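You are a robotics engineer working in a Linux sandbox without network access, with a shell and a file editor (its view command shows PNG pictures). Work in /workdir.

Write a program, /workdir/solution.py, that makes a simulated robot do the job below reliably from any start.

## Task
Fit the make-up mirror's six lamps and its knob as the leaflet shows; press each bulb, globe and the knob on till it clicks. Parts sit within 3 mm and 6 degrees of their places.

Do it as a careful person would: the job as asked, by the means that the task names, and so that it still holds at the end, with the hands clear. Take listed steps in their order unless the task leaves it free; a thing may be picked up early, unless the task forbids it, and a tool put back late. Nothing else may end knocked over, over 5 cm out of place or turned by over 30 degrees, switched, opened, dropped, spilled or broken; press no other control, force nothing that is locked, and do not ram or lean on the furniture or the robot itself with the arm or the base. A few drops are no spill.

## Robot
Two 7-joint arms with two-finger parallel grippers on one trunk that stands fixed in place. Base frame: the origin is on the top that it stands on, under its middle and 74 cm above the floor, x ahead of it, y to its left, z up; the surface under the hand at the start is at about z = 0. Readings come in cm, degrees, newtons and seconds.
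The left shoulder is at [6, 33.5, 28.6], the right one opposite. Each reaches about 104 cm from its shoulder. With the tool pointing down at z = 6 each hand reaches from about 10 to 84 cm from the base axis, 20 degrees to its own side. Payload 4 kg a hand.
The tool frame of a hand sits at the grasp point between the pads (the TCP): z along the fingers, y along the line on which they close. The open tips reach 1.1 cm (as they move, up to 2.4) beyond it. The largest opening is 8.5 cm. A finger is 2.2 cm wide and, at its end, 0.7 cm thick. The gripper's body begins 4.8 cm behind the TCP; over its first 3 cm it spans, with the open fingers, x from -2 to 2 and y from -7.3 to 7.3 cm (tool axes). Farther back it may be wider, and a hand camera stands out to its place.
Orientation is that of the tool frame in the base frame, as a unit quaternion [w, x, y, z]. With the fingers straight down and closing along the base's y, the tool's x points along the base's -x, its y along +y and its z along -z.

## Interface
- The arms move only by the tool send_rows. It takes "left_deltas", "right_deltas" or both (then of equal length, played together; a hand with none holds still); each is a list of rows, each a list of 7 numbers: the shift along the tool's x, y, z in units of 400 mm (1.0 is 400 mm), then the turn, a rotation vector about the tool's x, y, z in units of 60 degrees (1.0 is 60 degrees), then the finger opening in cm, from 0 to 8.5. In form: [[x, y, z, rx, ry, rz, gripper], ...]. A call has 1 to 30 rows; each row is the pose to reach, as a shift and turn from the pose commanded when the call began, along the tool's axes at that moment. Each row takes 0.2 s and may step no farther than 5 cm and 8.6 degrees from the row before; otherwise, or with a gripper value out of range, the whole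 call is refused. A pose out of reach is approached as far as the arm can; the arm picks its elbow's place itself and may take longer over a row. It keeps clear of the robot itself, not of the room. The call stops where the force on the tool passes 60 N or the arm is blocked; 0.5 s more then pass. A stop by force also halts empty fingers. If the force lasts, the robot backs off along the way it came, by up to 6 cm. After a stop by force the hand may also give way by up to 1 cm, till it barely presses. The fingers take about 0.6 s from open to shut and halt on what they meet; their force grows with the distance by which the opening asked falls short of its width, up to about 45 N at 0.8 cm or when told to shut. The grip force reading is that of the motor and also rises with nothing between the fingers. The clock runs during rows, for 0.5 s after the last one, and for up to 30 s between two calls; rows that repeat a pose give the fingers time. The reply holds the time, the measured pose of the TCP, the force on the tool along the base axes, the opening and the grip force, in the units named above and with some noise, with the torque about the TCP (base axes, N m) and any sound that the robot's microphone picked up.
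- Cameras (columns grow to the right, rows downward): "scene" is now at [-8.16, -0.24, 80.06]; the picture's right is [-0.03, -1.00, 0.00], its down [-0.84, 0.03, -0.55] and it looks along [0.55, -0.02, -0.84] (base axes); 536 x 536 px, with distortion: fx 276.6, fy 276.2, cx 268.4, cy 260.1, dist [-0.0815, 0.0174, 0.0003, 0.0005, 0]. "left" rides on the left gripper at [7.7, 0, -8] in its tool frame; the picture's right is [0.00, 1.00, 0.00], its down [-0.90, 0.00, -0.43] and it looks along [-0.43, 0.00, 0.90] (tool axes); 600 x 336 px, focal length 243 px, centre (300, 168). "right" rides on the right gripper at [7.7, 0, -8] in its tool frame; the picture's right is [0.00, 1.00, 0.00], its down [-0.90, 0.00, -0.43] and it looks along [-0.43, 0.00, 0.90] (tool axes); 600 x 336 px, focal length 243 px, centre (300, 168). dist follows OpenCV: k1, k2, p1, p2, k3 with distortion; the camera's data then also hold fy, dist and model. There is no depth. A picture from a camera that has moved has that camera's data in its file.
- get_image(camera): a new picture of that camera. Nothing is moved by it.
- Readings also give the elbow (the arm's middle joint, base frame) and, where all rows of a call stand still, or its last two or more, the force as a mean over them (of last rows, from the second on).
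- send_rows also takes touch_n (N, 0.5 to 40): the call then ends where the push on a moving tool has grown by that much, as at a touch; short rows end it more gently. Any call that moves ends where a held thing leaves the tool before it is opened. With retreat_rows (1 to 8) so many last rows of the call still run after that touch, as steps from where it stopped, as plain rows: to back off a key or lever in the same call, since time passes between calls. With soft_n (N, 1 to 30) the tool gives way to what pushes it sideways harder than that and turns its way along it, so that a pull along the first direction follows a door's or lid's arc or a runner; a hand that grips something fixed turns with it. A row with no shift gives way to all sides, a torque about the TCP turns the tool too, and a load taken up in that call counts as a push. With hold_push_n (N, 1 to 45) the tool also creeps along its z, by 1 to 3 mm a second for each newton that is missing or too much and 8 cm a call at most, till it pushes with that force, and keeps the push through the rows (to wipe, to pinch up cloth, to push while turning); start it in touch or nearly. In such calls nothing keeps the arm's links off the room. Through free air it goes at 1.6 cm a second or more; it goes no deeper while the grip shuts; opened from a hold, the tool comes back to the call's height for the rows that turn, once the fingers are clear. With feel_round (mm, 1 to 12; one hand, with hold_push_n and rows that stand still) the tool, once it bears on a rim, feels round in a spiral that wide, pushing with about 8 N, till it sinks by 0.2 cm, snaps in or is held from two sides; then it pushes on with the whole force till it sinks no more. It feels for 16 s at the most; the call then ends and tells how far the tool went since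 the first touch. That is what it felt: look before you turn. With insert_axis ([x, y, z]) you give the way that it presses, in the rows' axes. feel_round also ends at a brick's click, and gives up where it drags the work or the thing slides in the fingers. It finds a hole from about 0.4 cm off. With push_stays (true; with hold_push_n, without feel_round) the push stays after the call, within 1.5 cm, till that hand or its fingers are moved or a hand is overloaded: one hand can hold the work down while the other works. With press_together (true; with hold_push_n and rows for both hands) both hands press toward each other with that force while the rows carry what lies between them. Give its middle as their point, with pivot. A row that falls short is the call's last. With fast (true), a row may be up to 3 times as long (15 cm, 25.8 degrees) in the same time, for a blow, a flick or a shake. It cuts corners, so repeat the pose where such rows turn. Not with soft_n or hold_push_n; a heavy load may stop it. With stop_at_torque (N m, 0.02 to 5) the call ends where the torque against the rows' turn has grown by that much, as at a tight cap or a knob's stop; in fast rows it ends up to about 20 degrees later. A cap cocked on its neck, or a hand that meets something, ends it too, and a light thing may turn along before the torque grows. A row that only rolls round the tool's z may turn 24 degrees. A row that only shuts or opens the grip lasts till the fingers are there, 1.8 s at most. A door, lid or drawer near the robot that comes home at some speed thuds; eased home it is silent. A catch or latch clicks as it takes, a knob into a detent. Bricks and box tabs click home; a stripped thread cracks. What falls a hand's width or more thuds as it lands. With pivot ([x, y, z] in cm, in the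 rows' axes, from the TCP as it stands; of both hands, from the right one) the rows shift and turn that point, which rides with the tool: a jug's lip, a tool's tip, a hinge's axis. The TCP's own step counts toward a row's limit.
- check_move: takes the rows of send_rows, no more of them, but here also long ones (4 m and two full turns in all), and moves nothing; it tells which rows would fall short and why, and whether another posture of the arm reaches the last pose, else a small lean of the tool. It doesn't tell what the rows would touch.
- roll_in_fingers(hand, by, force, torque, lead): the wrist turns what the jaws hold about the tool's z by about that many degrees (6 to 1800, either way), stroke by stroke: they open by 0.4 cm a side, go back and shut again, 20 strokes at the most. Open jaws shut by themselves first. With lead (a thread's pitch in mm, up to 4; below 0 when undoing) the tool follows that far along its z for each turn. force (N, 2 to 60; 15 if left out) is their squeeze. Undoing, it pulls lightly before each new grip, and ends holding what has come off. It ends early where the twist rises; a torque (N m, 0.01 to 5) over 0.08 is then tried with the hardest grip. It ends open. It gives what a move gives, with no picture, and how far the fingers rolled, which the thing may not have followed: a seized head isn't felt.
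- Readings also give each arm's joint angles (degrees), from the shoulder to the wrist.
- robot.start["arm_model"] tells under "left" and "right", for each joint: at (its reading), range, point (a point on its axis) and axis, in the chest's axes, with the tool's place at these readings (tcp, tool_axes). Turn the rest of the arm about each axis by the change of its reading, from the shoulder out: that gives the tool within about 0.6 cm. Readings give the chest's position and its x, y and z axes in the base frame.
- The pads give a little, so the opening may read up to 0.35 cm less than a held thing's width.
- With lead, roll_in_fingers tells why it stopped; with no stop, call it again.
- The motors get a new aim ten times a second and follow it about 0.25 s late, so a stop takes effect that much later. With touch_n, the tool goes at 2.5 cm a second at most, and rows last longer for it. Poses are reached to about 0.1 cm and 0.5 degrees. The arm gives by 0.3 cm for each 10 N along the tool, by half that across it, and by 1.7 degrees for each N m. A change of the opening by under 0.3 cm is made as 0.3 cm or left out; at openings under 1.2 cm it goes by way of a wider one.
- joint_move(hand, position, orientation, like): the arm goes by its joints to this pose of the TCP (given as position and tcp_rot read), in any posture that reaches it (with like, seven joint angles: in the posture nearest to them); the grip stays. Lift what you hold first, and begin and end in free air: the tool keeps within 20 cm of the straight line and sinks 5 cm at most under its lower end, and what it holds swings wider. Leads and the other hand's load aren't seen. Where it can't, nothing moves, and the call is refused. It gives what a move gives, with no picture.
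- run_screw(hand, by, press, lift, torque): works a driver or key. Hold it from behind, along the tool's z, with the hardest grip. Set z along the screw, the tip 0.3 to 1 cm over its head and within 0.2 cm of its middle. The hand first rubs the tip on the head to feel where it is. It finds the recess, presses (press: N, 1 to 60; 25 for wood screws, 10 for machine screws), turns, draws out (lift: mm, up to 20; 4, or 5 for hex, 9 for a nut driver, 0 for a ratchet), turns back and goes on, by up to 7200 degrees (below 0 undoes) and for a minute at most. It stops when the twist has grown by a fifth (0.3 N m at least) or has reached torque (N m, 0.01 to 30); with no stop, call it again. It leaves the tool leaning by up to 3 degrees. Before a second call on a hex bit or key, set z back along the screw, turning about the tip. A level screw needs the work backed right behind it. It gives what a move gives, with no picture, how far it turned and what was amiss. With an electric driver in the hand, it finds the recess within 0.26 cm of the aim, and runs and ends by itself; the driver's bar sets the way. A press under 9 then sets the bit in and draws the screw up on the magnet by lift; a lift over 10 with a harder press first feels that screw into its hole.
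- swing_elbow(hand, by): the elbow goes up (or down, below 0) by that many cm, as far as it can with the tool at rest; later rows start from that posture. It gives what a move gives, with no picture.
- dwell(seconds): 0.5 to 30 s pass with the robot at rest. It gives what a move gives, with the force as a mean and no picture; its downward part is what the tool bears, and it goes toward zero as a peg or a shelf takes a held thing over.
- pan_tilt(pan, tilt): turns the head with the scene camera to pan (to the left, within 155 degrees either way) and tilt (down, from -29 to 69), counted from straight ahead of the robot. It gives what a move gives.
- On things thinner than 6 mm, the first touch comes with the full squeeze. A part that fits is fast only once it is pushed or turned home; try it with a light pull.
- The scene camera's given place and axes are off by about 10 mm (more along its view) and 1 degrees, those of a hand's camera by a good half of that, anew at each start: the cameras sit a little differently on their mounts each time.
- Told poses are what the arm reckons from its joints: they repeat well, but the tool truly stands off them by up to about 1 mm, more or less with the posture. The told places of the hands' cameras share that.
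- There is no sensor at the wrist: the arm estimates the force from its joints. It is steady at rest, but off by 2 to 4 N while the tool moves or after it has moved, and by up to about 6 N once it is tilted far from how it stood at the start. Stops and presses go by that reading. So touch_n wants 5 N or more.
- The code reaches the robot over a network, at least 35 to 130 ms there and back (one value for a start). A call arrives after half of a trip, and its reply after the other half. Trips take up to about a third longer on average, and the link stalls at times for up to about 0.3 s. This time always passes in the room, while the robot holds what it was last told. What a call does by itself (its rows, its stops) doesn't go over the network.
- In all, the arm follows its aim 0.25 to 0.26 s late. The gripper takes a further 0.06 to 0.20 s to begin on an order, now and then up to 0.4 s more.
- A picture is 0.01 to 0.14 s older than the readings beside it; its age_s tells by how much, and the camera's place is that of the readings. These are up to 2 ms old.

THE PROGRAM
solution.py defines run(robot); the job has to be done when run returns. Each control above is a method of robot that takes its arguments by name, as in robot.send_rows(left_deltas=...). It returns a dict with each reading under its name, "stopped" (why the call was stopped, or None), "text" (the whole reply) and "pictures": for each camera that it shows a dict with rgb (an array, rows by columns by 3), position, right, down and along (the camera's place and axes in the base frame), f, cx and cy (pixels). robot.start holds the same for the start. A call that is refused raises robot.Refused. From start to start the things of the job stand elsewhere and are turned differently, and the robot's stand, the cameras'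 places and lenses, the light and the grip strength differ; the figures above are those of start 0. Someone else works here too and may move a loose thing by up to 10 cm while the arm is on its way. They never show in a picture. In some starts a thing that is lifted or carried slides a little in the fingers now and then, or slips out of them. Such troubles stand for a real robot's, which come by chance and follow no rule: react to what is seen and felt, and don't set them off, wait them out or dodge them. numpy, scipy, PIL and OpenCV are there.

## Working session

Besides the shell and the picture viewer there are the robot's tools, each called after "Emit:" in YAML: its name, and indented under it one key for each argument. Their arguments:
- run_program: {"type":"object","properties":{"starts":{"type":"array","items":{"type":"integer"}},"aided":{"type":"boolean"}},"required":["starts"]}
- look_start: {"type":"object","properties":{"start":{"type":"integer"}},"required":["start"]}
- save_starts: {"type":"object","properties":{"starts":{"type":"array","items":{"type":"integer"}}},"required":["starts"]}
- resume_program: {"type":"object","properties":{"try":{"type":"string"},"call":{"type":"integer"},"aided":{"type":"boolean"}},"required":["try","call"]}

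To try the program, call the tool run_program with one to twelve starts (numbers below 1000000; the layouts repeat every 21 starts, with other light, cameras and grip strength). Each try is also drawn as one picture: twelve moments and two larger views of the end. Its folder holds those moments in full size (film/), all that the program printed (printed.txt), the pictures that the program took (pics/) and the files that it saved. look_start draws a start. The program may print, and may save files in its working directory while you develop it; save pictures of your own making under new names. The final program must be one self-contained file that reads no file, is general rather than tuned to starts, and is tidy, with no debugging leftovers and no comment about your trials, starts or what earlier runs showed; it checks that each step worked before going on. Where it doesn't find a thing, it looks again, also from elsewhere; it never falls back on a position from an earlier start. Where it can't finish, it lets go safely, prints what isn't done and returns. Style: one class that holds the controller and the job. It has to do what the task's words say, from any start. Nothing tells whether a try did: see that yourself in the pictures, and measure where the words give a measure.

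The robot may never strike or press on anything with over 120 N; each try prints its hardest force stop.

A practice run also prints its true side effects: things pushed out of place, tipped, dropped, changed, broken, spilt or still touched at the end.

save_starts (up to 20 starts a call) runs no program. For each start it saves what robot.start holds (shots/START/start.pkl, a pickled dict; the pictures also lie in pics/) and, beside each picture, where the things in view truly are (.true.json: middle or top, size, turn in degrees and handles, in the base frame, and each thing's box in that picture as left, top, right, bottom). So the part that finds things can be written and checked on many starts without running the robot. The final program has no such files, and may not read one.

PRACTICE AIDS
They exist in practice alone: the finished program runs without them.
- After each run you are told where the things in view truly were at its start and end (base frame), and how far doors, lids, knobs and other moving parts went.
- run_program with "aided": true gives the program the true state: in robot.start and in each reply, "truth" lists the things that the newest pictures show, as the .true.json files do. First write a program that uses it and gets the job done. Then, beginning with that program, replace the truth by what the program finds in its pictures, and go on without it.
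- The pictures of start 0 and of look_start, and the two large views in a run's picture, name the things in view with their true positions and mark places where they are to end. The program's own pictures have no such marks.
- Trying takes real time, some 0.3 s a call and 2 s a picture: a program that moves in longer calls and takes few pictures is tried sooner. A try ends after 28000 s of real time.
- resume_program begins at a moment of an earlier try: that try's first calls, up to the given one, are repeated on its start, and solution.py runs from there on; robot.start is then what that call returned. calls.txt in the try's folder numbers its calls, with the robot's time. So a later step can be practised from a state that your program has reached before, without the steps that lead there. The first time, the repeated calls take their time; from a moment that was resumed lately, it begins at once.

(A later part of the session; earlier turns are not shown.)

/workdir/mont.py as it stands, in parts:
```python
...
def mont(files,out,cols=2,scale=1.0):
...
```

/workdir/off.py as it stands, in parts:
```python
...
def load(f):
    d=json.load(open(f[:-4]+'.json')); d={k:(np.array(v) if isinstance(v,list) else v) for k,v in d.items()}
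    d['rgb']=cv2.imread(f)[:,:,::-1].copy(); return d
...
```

View /workdir/v/a.png

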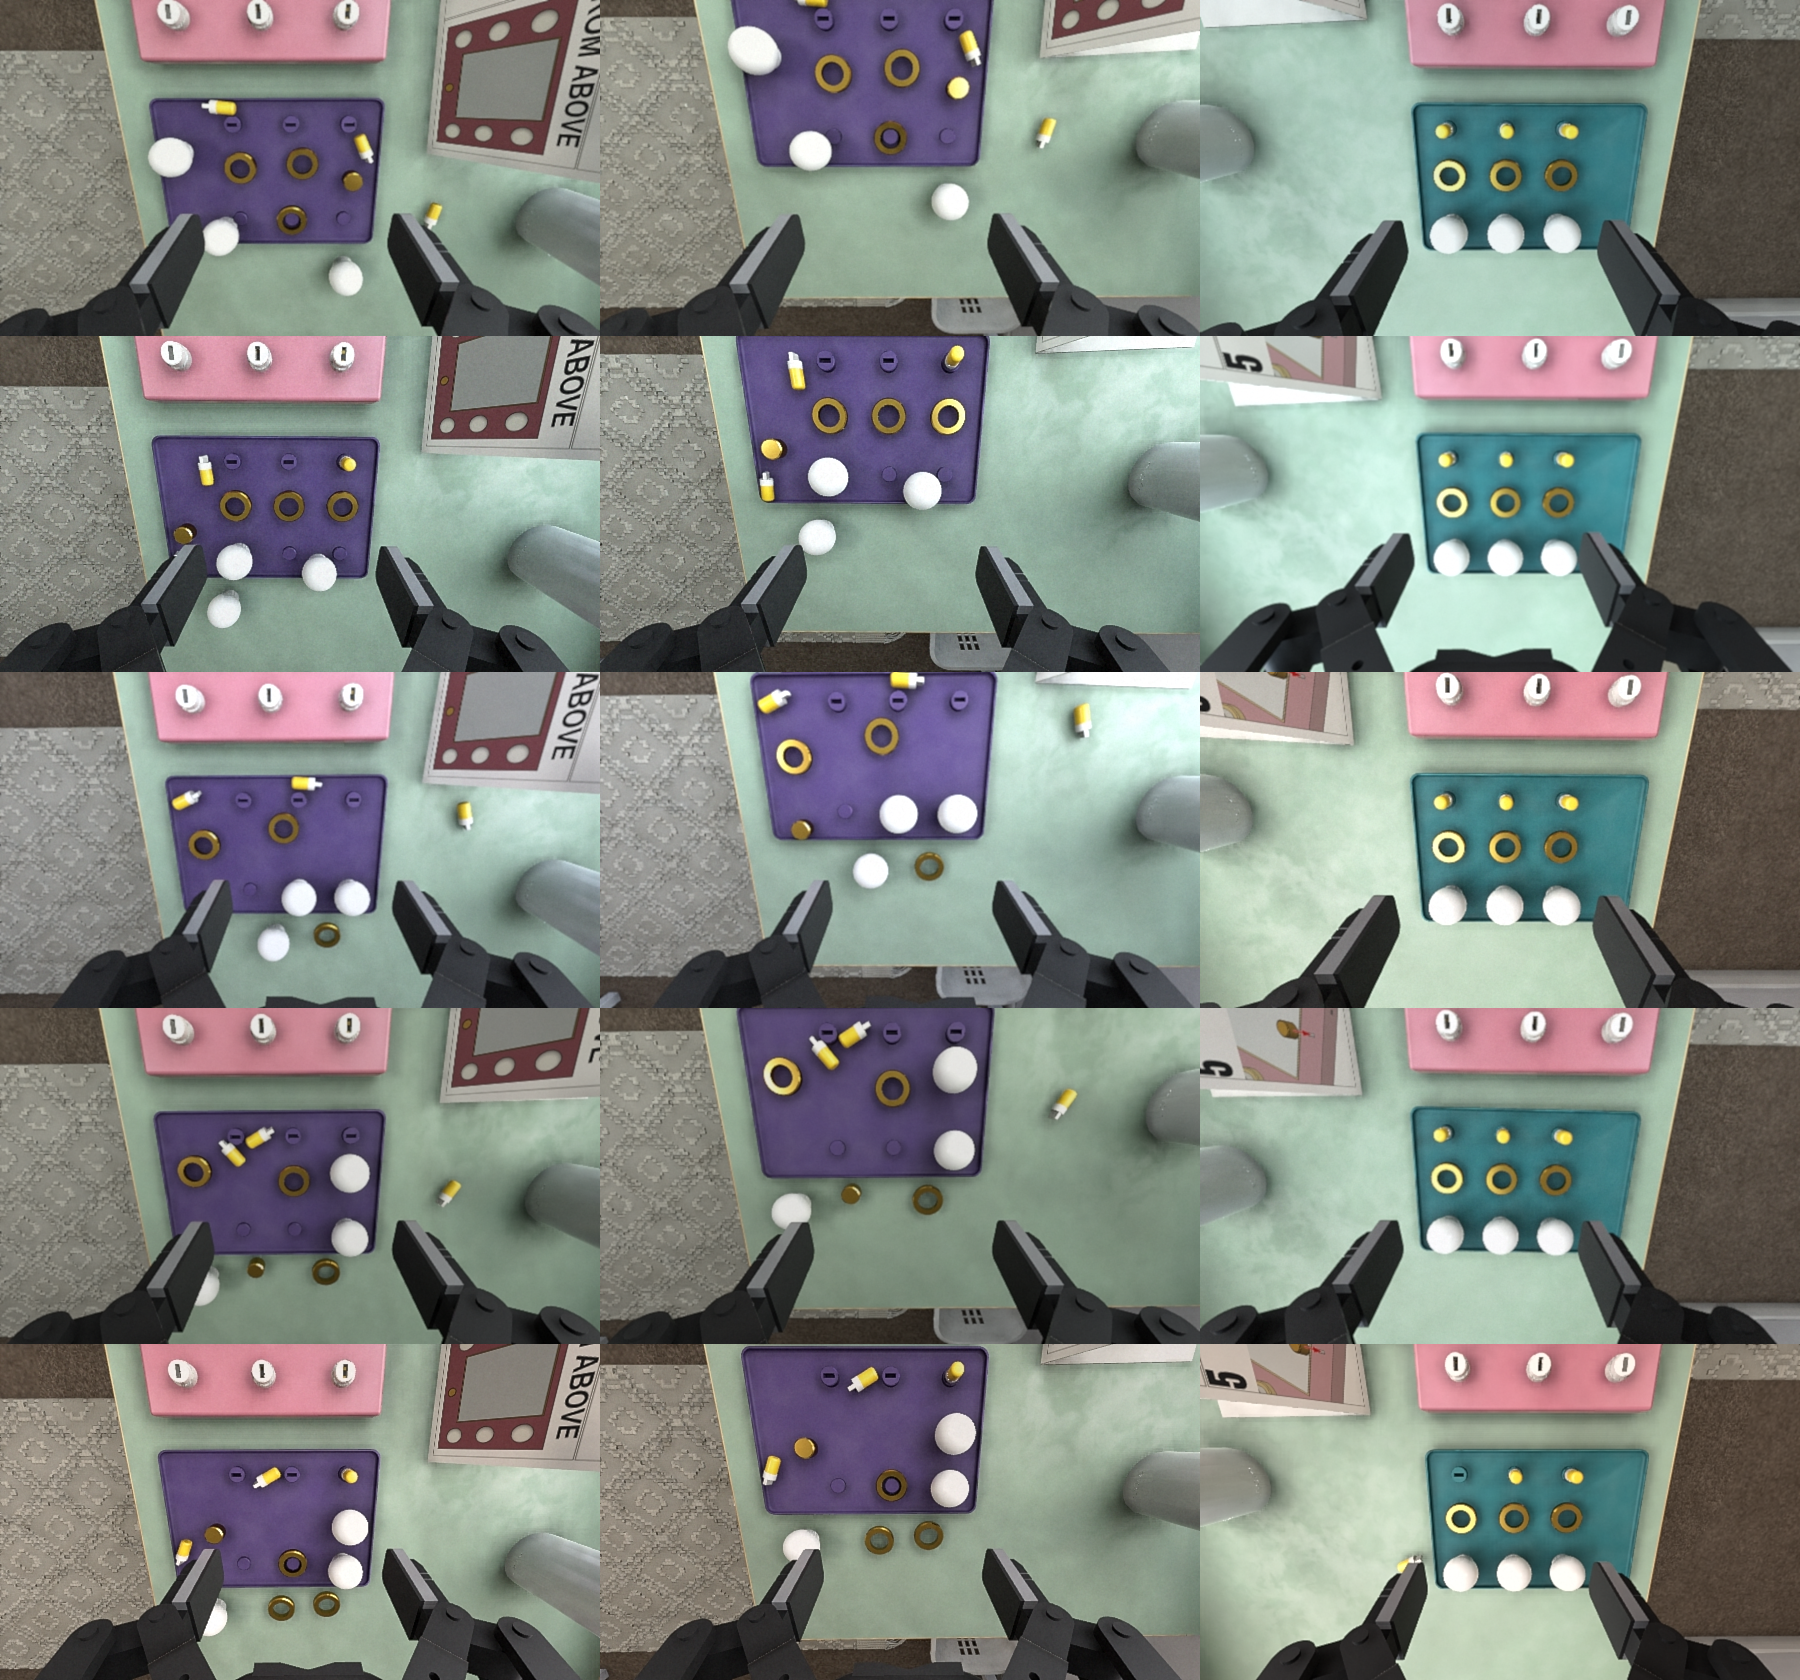

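```bash
cd /workdir && ls && cat base.py && cat off.py && cat ba.py && cat mont.py && ls runs shots/0 shots/0/pics
```

```text
ba.py
base.py
cal0.npy
last.sh
m2.py
meas.py
mont.py
off.py
pics
runs
shots
solution.py
start0
v
import numpy as np, cv2, pickle
from scipy.spatial.transform import Rotation as Rot
np.set_printoptions(precision=2,suppress=True,linewidth=200)
DOWN=np.diag([-1.,1.,-1.])
def rz(a): return Rot.from_euler('z',a,degrees=True).as_matrix()
def ry(a): return Rot.from_euler('y',a,degrees=True).as_matrix()
def rx(a): return Rot.from_euler('x',a,degrees=True).as_matrix()
class B:
    def __init__(s,robot):
        s.r=robot; s.last=robot.start; s.g={'left':8.5,'right':8.5}; s.cmd={h:s.pose(h) for h in s.g}
    def pose(s,h):
        q=s.last[h+'_tcp_rot']
        return np.array(s.last[h+'_position'],float),Rot.from_quat([q[1],q[2],q[3],q[0]]).as_matrix()
    def go(s,h,p=None,R=None,g=None,step=3.5,ang=8,hold=0,v=False,**k):
        p0,R0=s.cmd[h]
        p=p0 if p is None else np.array(p,float); R=R0 if R is None else R
        if g is not None: s.g[h]=g
        d=R0.T@(p-p0); w=Rot.from_matrix(R0.T@R).as_rotvec(degrees=True)
        n=int(max(1,np.ceil(np.linalg.norm(d)/step),np.ceil(np.linalg.norm(w)/ang)))
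        if n+hold>30:
            s.go(h,(p+p0)/2,R0@Rot.from_rotvec(w/2,degrees=True).as_matrix(),g,step,ang,0,v,**k)
            return s.last if s.last['stopped'] else s.go(h,p,R,g,step,ang,hold,v,**k)
        rows=[[*(d*i/n/40),*(w*i/n/60),s.g[h]] for i in range(1,n+1)]
        rows+=[rows[-1]]*hold
        rows=[[float(v) for v in r] for r in rows]
        s.last=s.r.send_rows(**{h+'_deltas':rows},**k)
        p1,R1=s.pose(h)
        s.cmd[h]=(p,R)
        if s.last['stopped']:
            u=p-p0; s.cmd[h]=(p0+u*((p1-p0)@u)/(u@u) if u@u>0 else p1,R if np.linalg.norm(w)<.1 else R1)
        e=np.linalg.norm(p1-p); re=Rot.from_matrix(R1.T@R).magnitude()*57.3
        if v or s.last['stopped'] or e>0.2 or re>1 or 'heard' in s.last['text']:
            print('go',h,p,'->',p1,'re %.2f'%re,'F',s.last[h+'_wrist_force'],'w',s.last[h+'_gripper_width'],s.last[h+'_gripper_force'],'t',s.last['t'],s.say())
        return s.last
    def pic(s,c):
        r=s.r.get_image(camera=c); return r['pictures'][c]
    def say(s):
        return ' | '.join(l for l in s.last['text'].split('\n') if not l.startswith(('left_','right_','chest','head','t:','left joints','right joints'))).replace("the force on the tool changed by as much as was asked; the commanded pose now lies on the row's line, as far along as the tool got",'TOUCH')
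    def push(s,h,n=5,**k):
        s.last=s.r.send_rows(**{h+'_deltas':[[0,0,0,0,0,0,s.g[h]]]*n},**k)
        print('push',k,s.last[h+'_position'],s.last[h+'_wrist_force'],s.last[h+'_gripper_width'],'t',s.last['t'],s.say())
        s.cmd[h]=(s.pose(h)[0],s.cmd[h][1])
    def truth(s,name,xy,c='right'):
        T=s.r.get_image(camera=c)['truth']
        print('   TRUE',[(t['centre'],t['yaw'],t['tilt'],t['foot_top_z']) for t in T if name in t['name'] and np.linalg.norm(np.array(t['centre'][:2])-xy[:2])<3.5])
    def pick(s,h,xy,z,R,g0,g1,up=13):
        s.go(h,[*xy,up],R,g=g0); s.go(h,[*xy,z],R,step=2); s.go(h,g=g1,hold=2,v=True); s.go(h,[*xy,up])
import numpy as np,cv2,json,glob
from scipy.spatial.transform import Rotation as Rot
from scipy.optimize import least_squares
from scipy import ndimage as ndi
np.set_printoptions(precision=3,suppress=True,linewidth=200)
def load(f):
    d=json.load(open(f[:-4]+'.json')); d={k:(np.array(v) if isinstance(v,list) else v) for k,v in d.items()}
    d['rgb']=cv2.imread(f)[:,:,::-1].copy(); return d
def cam(p,c=np.zeros(7)):
    R=np.array([p['right'],p['down'],p['along']]).T
    u,_,v=np.linalg.svd(R);R=u@v
    return p['position']+R@c[:3],R@Rot.from_rotvec(c[3:6],degrees=True).as_matrix(),p['f']*(1+c[6]/100)
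def proj(p,P,c=np.zeros(7)):
    o,R,f=cam(p,c); q=(np.asarray(P)-o)@R
    return np.stack([p['cx']+f*q[...,0]/q[...,2],p['cy']+f*q[...,1]/q[...,2]],-1)
def back(p,uv,z,c=np.zeros(7)):
    o,R,f=cam(p,c); uv=np.asarray(uv,float)
    d=np.stack([(uv[...,0]-p['cx'])/f,(uv[...,1]-p['cy'])/f,np.ones(uv.shape[:-1])],-1)@R.T
    return o+d*((z-o[2])/d[...,2])[...,None]
def ortho(p,x,y,z,half,res,c=np.zeros(7)):
    g=np.arange(-half,half+res/2,res)
    X,Y=np.meshgrid(x+g,y+g,indexing='ij')
    uv=proj(p,np.stack([X,Y,0*X+z],-1),c).astype(np.float32)
    return cv2.remap(p['rgb'],uv[...,0],uv[...,1],cv2.INTER_CUBIC)
from off import *
fs=sorted(glob.glob('runs/007_start0/pics/*right.png'))+sorted(glob.glob('runs/005_start0/pics/00[57]_right.png'))+sorted(glob.glob('runs/006_start0/pics/0[12][057]_right.png'))
S0=np.array([[x,y,5.2] for y in (-19.5,7.5) for x in (37.8,46.5,55.3)])
obs=[]
for f in fs:
    p=load(f); g=p['rgb'].astype(np.float32).min(2)
    cl=cv2.morphologyEx(g,cv2.MORPH_CLOSE,cv2.getStructuringElement(cv2.MORPH_ELLIPSE,(17,17)))
    dk=(cl-g)/cl
    lab,n=ndi.label((dk>0.35)&(cl>130))
    for i in range(1,n+1):
        m=lab==i
        if m.sum()<8 or m.sum()>600: continue
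        ring=ndi.binary_dilation(m,iterations=3)&~ndi.binary_dilation(m,iterations=2)
        c=p['rgb'][ring].astype(float)
        if np.percentile(c.min(1)/c.max(1),15)<0.8 or np.percentile(c.min(1),15)<120: continue
        mm=ndi.binary_dilation(m,iterations=2)
        w=np.clip((np.median(g[ring])-g)/(np.median(g[ring])-g[m].min())/0.7-0.15,0,1)*mm
        v,u=ndi.center_of_mass(w)
        P=back(p,[u,v],5.2); d=np.linalg.norm(S0-P,axis=1)
        if d.min()<3: obs.append((p,d.argmin(),np.array([u,v]))); print(f[-24:],d.argmin(),P,m.sum())
def res(x):
    S=x[7:].reshape(6,3)
    return np.concatenate([proj(p,S[k],x[:7])-uv for p,k,uv in obs])
r=least_squares(res,np.r_[np.zeros(7),S0.ravel()],loss='soft_l1',f_scale=0.4)
print(r.x[:7]);print(r.x[7:].reshape(6,3));print(np.abs(r.fun).mean(),np.abs(r.fun).max()); print(r.fun.reshape(-1,2).T)
np.save('cal0.npy',r.x)
import sys,cv2,numpy as np
def mont(files,out,cols=2,scale=1.0):
    ims=[cv2.imread(f) if isinstance(f,str) else f for f in files]
    ims=[cv2.resize(i,None,fx=scale,fy=scale,interpolation=cv2.INTER_CUBIC) if scale!=1 else i for i in ims]
    h=max(i.shape[0] for i in ims);w=max(i.shape[1] for i in ims)
    rows=(len(ims)+cols-1)//cols
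    M=np.zeros((rows*h,cols*w,3),np.uint8)
    for k,i in enumerate(ims):
        r,c=divmod(k,cols);M[r*h:r*h+i.shape[0],c*w:c*w+i.shape[1]]=i
    cv2.imwrite(out,M)
if __name__=='__main__':
    mont(sys.argv[4:],sys.argv[1],int(sys.argv[2]),float(sys.argv[3]))
runs:
002_start1
004_start0
005_start0
006_start0
007_start0
008_start0
009_start0
010_start0
011_start1
011_start2
011_start3
011_start4
011_start5
011_start7

shots/0:
pics
start.pkl

shots/0/pics:
000_left.json
000_left.png
000_left.true.json
000_right.json
000_right.png
000_right.true.json
000_scene.json
000_scene.png
000_scene.true.json
```

```bash
cd /workdir && cat solution.py | sed -n 60,220p; cat last.sh; cat meas.py
```

```text
        b.go(h,[46,y0+sg*10,30],rz(sg*90)@DOWN)
        for yaw,p in ((90,[47,y0+sg*12,20]),(180,[47,y0+sg*8,20]),(270,[47,y0+sg*8,14]),(180,[43,y0+sg*14,12]),(90,[47,y0+sg*17,12])):
            b.go(h,p,rz(sg*yaw)@DOWN); pic(h,'cal')
        for y in (28,40,52):
            b.go(h,[43,y0+sg*y,24],rz(sg*90)@ry(10)@DOWN); pic(h,'survey')
        if sg>0:
            b.go(h,[40,55,30],rz(90)@ry(-40)@DOWN); b.pic(h)
    h='right'
    def find(name,p): 
        c=[t for t in b.last['truth'] if name in t['name']]
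        return min(c,key=lambda t:np.linalg.norm(np.array(t['centre'])-p)) if c else None
    for name,dy,z,g0,g1,yaw in (('collar',-31.5,2.9,5.6,3.7,-90),('bulb',-25.3,5.2,3,0,-90),('globe',-38.9,5,6.4,4.0,-180)):
        b.go(h,[44,y0+dy,14],rz(yaw)@DOWN,g=g0); pic(h,'hover'); b.go(h)
        t=find(name,[44,y0+dy,2]); xy=t['centre'][:2]
        b.go(h,[*xy,14]); b.go(h,[*xy,z],step=1,touch_n=8); pic(h,'at'); b.go(h,g=g1,hold=2,v=True); pic(h,'grip')
        for p in ([*xy,12],[*xy,15],[47,y0-14,15],[56,y0-14,15],[38,y0-14,15],[47,y0-14,14],[*xy,15],[*xy,10]):
            b.go(h,p); P,R=b.pose(h); t=find(name,P)
            if t: print(name,p[2],R.T@(np.array(t['centre'])-P),t['yaw'],t['tilt'],b.last[h+'_gripper_width'],b.last[h+'_gripper_force'],b.last['t'])
            if p[0]==38: pic(h,'held')
        b.go(h,[*xy,z],step=0.4,touch_n=6); b.go(h,g=g0); b.go(h,[*xy,14])
    pickle.dump(data,open('data.pkl','wb'))
cat $(ls -d /workdir/runs/* | tail -1)/printed.txt | cut -c1-${1:-330}
from off import *
from mont import mont
c=np.load('cal0.npy')[:7]
def side(f,P,w,z0,z1,res=0.0125,c=c):
    # picture resampled on the vertical plane through P facing the camera, with cm grid
    p=load(f); o,_,_=cam(p,c); d=np.array(P)-o[:2]; d/=np.linalg.norm(d); t=np.array([d[1],-d[0]])
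    s=np.arange(-w,w,res); z=np.arange(z1,z0,-res); S,Z=np.meshgrid(s,z)
    uv=proj(p,np.stack([P[0]+t[0]*S,P[1]+t[1]*S,Z],-1),c).astype(np.float32)
    im=cv2.remap(p['rgb'],uv[...,0],uv[...,1],cv2.INTER_CUBIC)[:,:,::-1].copy()
    for k in np.arange(np.ceil(z0*2)/2,z1,0.5):
        y=int((z1-k)/res); cv2.line(im,(0,y),(im.shape[1],y),(0,0,255),1) if k%1==0 else cv2.line(im,(0,y),(20,y),(0,0,255),1); cv2.putText(im,'%.1f'%k,(22,y-2),0,0.45,(255,0,0),1)
    return im
def over(f,circ,c=c,sc=7,pad=12):
    p=load(f); a=np.linspace(0,2*np.pi,73)
    U=[proj(p,np.stack([x+r*np.cos(a),y+r*np.sin(a),z+0*a],-1),c) for x,y,z,r in circ]
    A=np.concatenate(U); lo=np.maximum(A.min(0)-pad,0).astype(int); hi=(A.max(0)+pad).astype(int)
    im=cv2.resize(p['rgb'][lo[1]:hi[1],lo[0]:hi[0],::-1],None,fx=sc,fy=sc,interpolation=cv2.INTER_CUBIC)
    for u in U:
        for q in ((u-lo+0.5)*sc-0.5)[::2]: cv2.circle(im,tuple(np.round(q).astype(int)),1,(255,0,0),-1)
    return im
if __name__=='__main__':
    R='runs/006_start0/pics/'
    s=lambda x,y:[(x,y,5.2,1.1),(x,y,4.2,1.3),(x,y,3.2,1.3)]
    sp=[(58.9,-6,3.2,.3),(58.9,-6,4.4,.3)]
    ims=[over(R+'022_right.png',s(56,-19.7),sc=5),over(R+'020_right.png',s(56,-19.7),sc=5),over(R+'017_right.png',s(56,7.7),sc=6),over(R+'022_right.png',sp),over(R+'020_right.png',sp),over(R+'015_right.png',sp)]
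    mont(ims,'v/a.png',3)
```

View /workdir/start0/pics/000_scene.png

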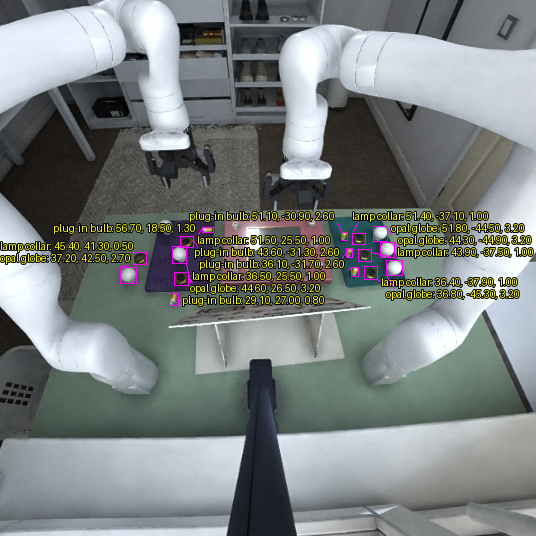

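```bash
cd /workdir && python3 - <<'E'
import pickle,cv2
from mont import mont
ims=[]
for s in (1,2,3,5,7):
    d=pickle.load(open(f'runs/011_start{s}/data.pkl','rb'))
    print(s,[(t[0],t[1]) for t in d])
    for t in d:
        if t[0]=='survey' and s in (1,2,3): ims.append(t[2]['rgb'][:,:,::-1].copy())
mont(ims,'v/a.png',3)
st=pickle.load(open('shots/0/start.pkl','rb'))
print(st.keys()); print(st['arm_model']); print({k:v for k,v in st['pictures']['scene'].items() if k!='rgb'})
print(st['text'])
E
```

```text
1 [('cal', 'left'), ('cal', 'left'), ('cal', 'left'), ('cal', 'left'), ('cal', 'left'), ('survey', 'left'), ('survey', 'left'), ('survey', 'left'), ('cal', 'right'), ('cal', 'right'), ('cal', 'right'), ('cal', 'right'), ('cal', 'right'), ('survey', 'right'), ('survey', 'right'), ('survey', 'right'), ('hover', 'right'), ('at', 'right'), ('grip', 'right'), ('held', 'right'), ('hover', 'right'), ('at', 'right'), ('grip', 'right'), ('held', 'right'), ('hover', 'right'), ('at', 'right'), ('grip', 'right'), ('held', 'right')]
2 [('cal', 'left'), ('cal', 'left'), ('cal', 'left'), ('cal', 'left'), ('cal', 'left'), ('survey', 'left'), ('survey', 'left'), ('survey', 'left'), ('cal', 'right'), ('cal', 'right'), ('cal', 'right'), ('cal', 'right'), ('cal', 'right'), ('survey', 'right'), ('survey', 'right'), ('survey', 'right'), ('hover', 'right'), ('at', 'right'), ('grip', 'right'), ('held', 'right'), ('hover', 'right'), ('at', 'right'), ('grip', 'right'), ('held', 'right'), ('hover', 'right'), ('at', 'right'), ('grip', 'right'), ('held', 'right')]
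3 [('cal', 'left'), ('cal', 'left'), ('cal', 'left'), ('cal', 'left'), ('cal', 'left'), ('survey', 'left'), ('survey', 'left'), ('survey', 'left'), ('cal', 'right'), ('cal', 'right'), ('cal', 'right'), ('cal', 'right'), ('cal', 'right'), ('survey', 'right'), ('survey', 'right'), ('survey', 'right'), ('hover', 'right'), ('at', 'right'), ('grip', 'right'), ('held', 'right'), ('hover', 'right'), ('at', 'right'), ('grip', 'right'), ('held', 'right'), ('hover', 'right'), ('at', 'right'), ('grip', 'right'), ('held', 'right')]
5 [('cal', 'left'), ('cal', 'left'), ('cal', 'left'), ('cal', 'left'), ('cal', 'left'), ('survey', 'left'), ('survey', 'left'), ('survey', 'left'), ('cal', 'right'), ('cal', 'right'), ('cal', 'right'), ('cal', 'right'), ('cal', 'right'), ('survey', 'right'), ('survey', 'right'), ('survey', 'right'), ('hover', 'right'), ('at', 'right'), ('grip', 'right'), ('held', 'right'), ('hover', 'right'), ('at', 'right'), ('grip', 'right'), ('held', 'right'), ('hover', 'right'), ('at', 'right'), ('grip', 'right'), ('held', 'right')]
7 [('cal', 'left'), ('cal', 'left'), ('cal', 'left'), ('cal', 'left'), ('cal', 'left'), ('survey', 'left'), ('survey', 'left'), ('survey', 'left'), ('cal', 'right'), ('cal', 'right'), ('cal', 'right'), ('cal', 'right'), ('cal', 'right'), ('survey', 'right'), ('survey', 'right'), ('survey', 'right'), ('hover', 'right'), ('at', 'right'), ('grip', 'right'), ('held', 'right'), ('hover', 'right'), ('at', 'right'), ('grip', 'right'), ('held', 'right'), ('hover', 'right'), ('at', 'right'), ('grip', 'right'), ('held', 'right')]
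dict_keys(['stopped', 'text', 't', 'left_position', 'left_tcp_rot', 'left_wrist_force', 'left_torque', 'left_gripper_width', 'left_gripper_force', 'left_joint angles', 'left_elbow', 'right_position', 'right_tcp_rot', 'right_wrist_force', 'right_torque', 'right_gripper_width', 'right_gripper_force', 'right_joint angles', 'right_elbow', 'chest position', 'chest axes', 'head pan, tilt', 'pictures', 'arm_model'])
{'left': {'at': [3.29, 14.61, -27.49, 82.46, 6.69, 84.56, 149.39], 'range': [[-175.0, 175.0], [-126.0, 126.0], [-175.0, 175.0], [2.0, 145.0], [-175.0, 175.0], [-117.0, 117.0], [-175.0, 175.0]], 'point': [[6.0, 33.0, -12.83], [6.03, 33.54, 0.0], [11.37, 33.87, 20.36], [16.35, 33.02, 40.79], [33.88, 21.89, 38.89], [42.94, 16.5, 37.88], [42.93, 16.48, 21.14]], 'axis': [[0.0, 0.0, -1.0], [0.0573, 0.9984, 0.0], [0.2518, -0.0145, 0.9677], [0.4968, 0.86, -0.1164], [0.8564, -0.5075, -0.0949], [0.5098, 0.8603, -0.0004], [-0.0003, -0.0003, -1.0]], 'slides': [False, False, False, False, False, False, False], 'tcp': [42.92, 16.47, 6.93], 'tool_axes': [[-1.0, 0.0006, 0.0003], [0.0006, 1.0, -0.0003], [-0.0003, -0.0003, -1.0]]}, 'right': {'at': [21.88, 11.88, -20.03, 89.11, 4.11, 79.72, 137.71], 'range': [[-175.0, 175.0], [-126.0, 126.0], [-175.0, 175.0], [2.0, 145.0], [-175.0, 175.0], [-117.0, 117.0], [-175.0, 175.0]], 'point': [[6.0, -33.0, -12.83], [6.2, -33.5, 0.0], [10.46, -32.48, 20.59], [14.06, -30.39, 41.22], [28.82, -16.12, 37.55], [36.52, -9.1, 35.67], [36.52, -9.09, 18.92]], 'axis': [[0.0, 0.0, 1.0], [-0.3726, 0.928, 0.0], [-0.1911, -0.0767, -0.9786], [-0.6611, 0.747, 0.0705], [-0.7285, -0.6615, 0.1782], [-0.6723, 0.7403, 0.0], [-0.0002, -0.0001, 1.0]], 'slides': [False, False, False, False, False, False, False], 'tcp': [36.52, -9.08, 4.72], 'tool_axes': [[-1.0, 0.0009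, -0.0002], [0.0009, 1.0, 0.0001], [0.0002, 0.0001, -1.0]]}}
{'position': array([-8.16, -0.24, 80.06]), 'right': array([-0.0306, -0.9995,  0.    ]), 'down': array([-0.836 ,  0.0256, -0.5481]), 'along': array([ 0.5478, -0.0168, -0.8364]), 'f': 276.6, 'cx': 268.4, 'cy': 260.1, 'fy': 276.2, 'dist': array([-0.0815,  0.0174,  0.0003,  0.0005,  0.    ]), 'model': 'radial', 'age_s': 0.033}
t: 0.0
left_position: [42.95, 16.46, 35.49]
left_tcp_rot: [0.0, 0.0, 1.0, 0.0]
left_wrist_force: [0.0, 0.0, 0.0]
left_torque: [0.0, 0.0, 0.0]
left_gripper_width: 8.52
left_gripper_force: 0.1
left_joint angles: [3.3, 14.6, -27.5, 82.5, 6.7, 84.6, 149.4]
left_elbow: [16.4, 32.99, 69.4]
right_position: [36.51, -9.08, 33.27]
right_tcp_rot: [0.0, 0.001, 1.0, 0.0]
right_wrist_force: [0.0, 0.0, 0.0]
right_torque: [0.0, 0.0, 0.0]
right_gripper_width: 8.52
right_gripper_force: 0.2
right_joint angles: [21.9, 11.9, -20.0, 89.1, 4.1, 79.7, 137.7]
right_elbow: [14.1, -30.41, 69.8]
chest position: [-0.0, 0.02, 28.57]
chest axes: [[1.0, -0.0002, 0.0], [0.0002, 1.0, 0.0], [0.0, 0.0, 1.0]]
head pan, tilt: [-1.7, 56.8]
```

View /workdir/v/a.png

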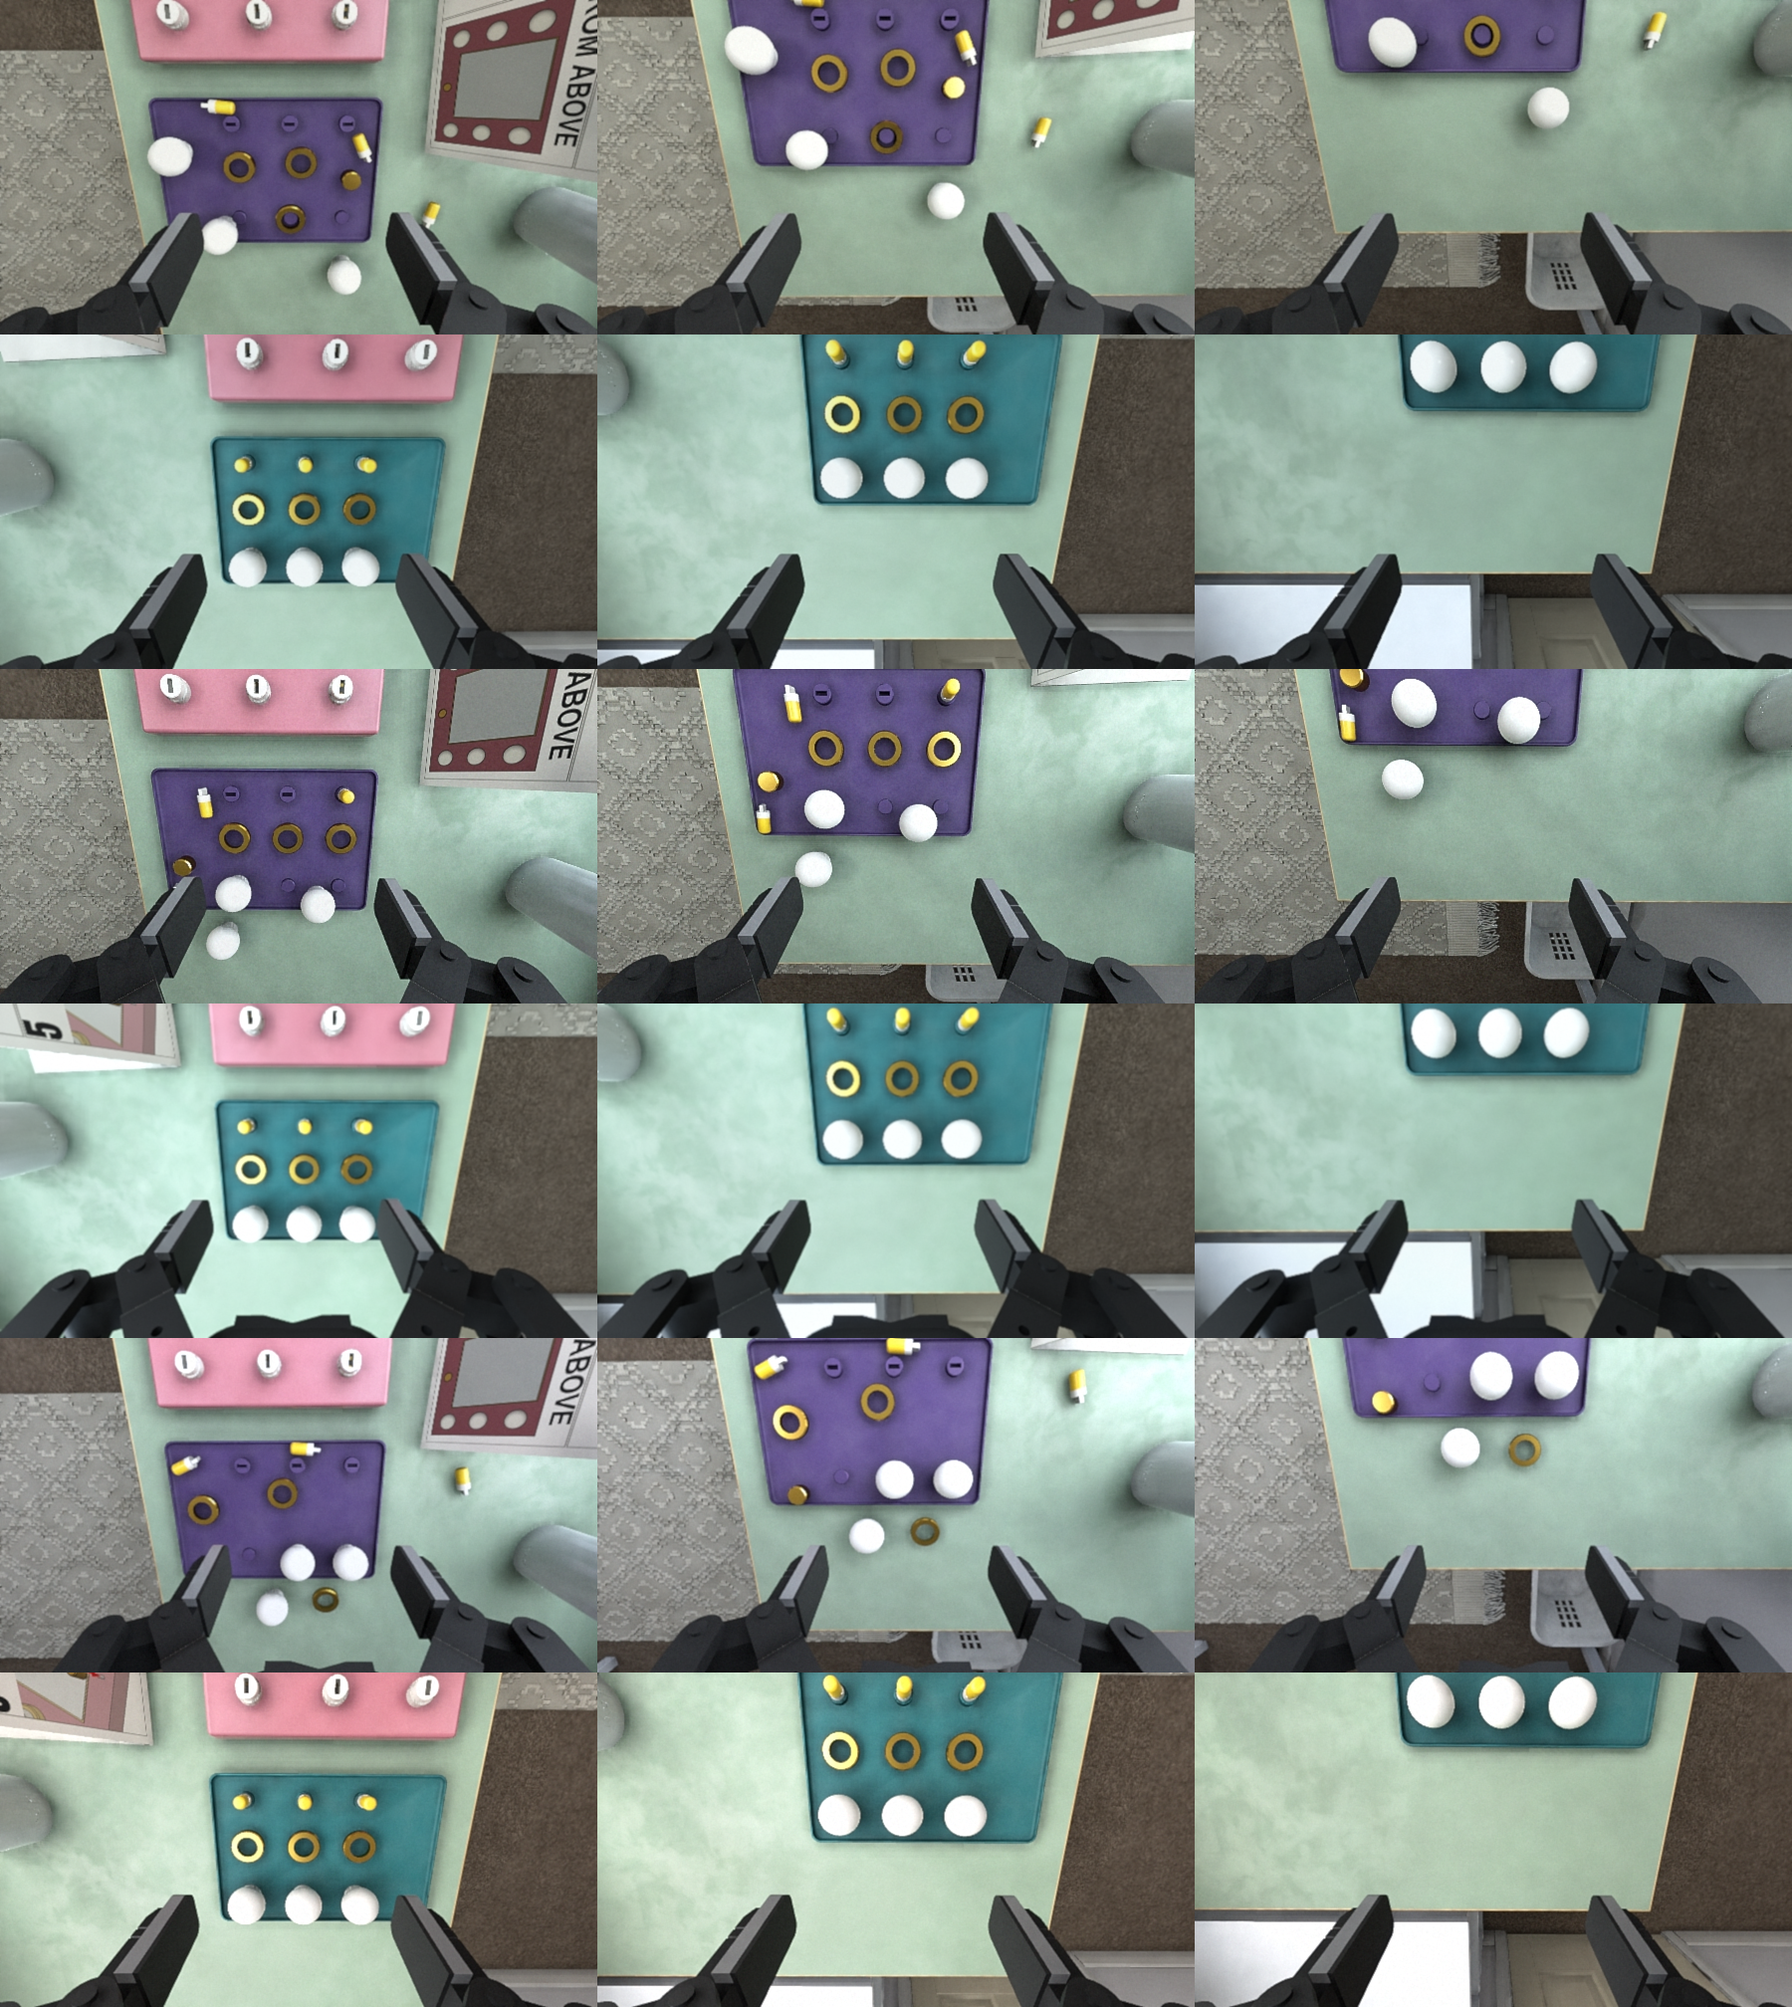

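```bash
cd /workdir && python3 - <<'E'
import pickle,cv2
from mont import mont
ims=[];im2=[]
for s in (5,7):
    d=pickle.load(open(f'runs/011_start{s}/data.pkl','rb'))
    for t in d:
        if t[0]=='cal' and s==5: ims.append(t[2]['rgb'][:,:,::-1].copy())
        if t[0] in('hover','at','grip','held') and s==7: im2.append(t[2]['rgb'][:,:,::-1].copy())
mont(ims[:9],'v/a.png',3); mont(im2,'v/b.png',3)
E
```

```text
(no output)
```

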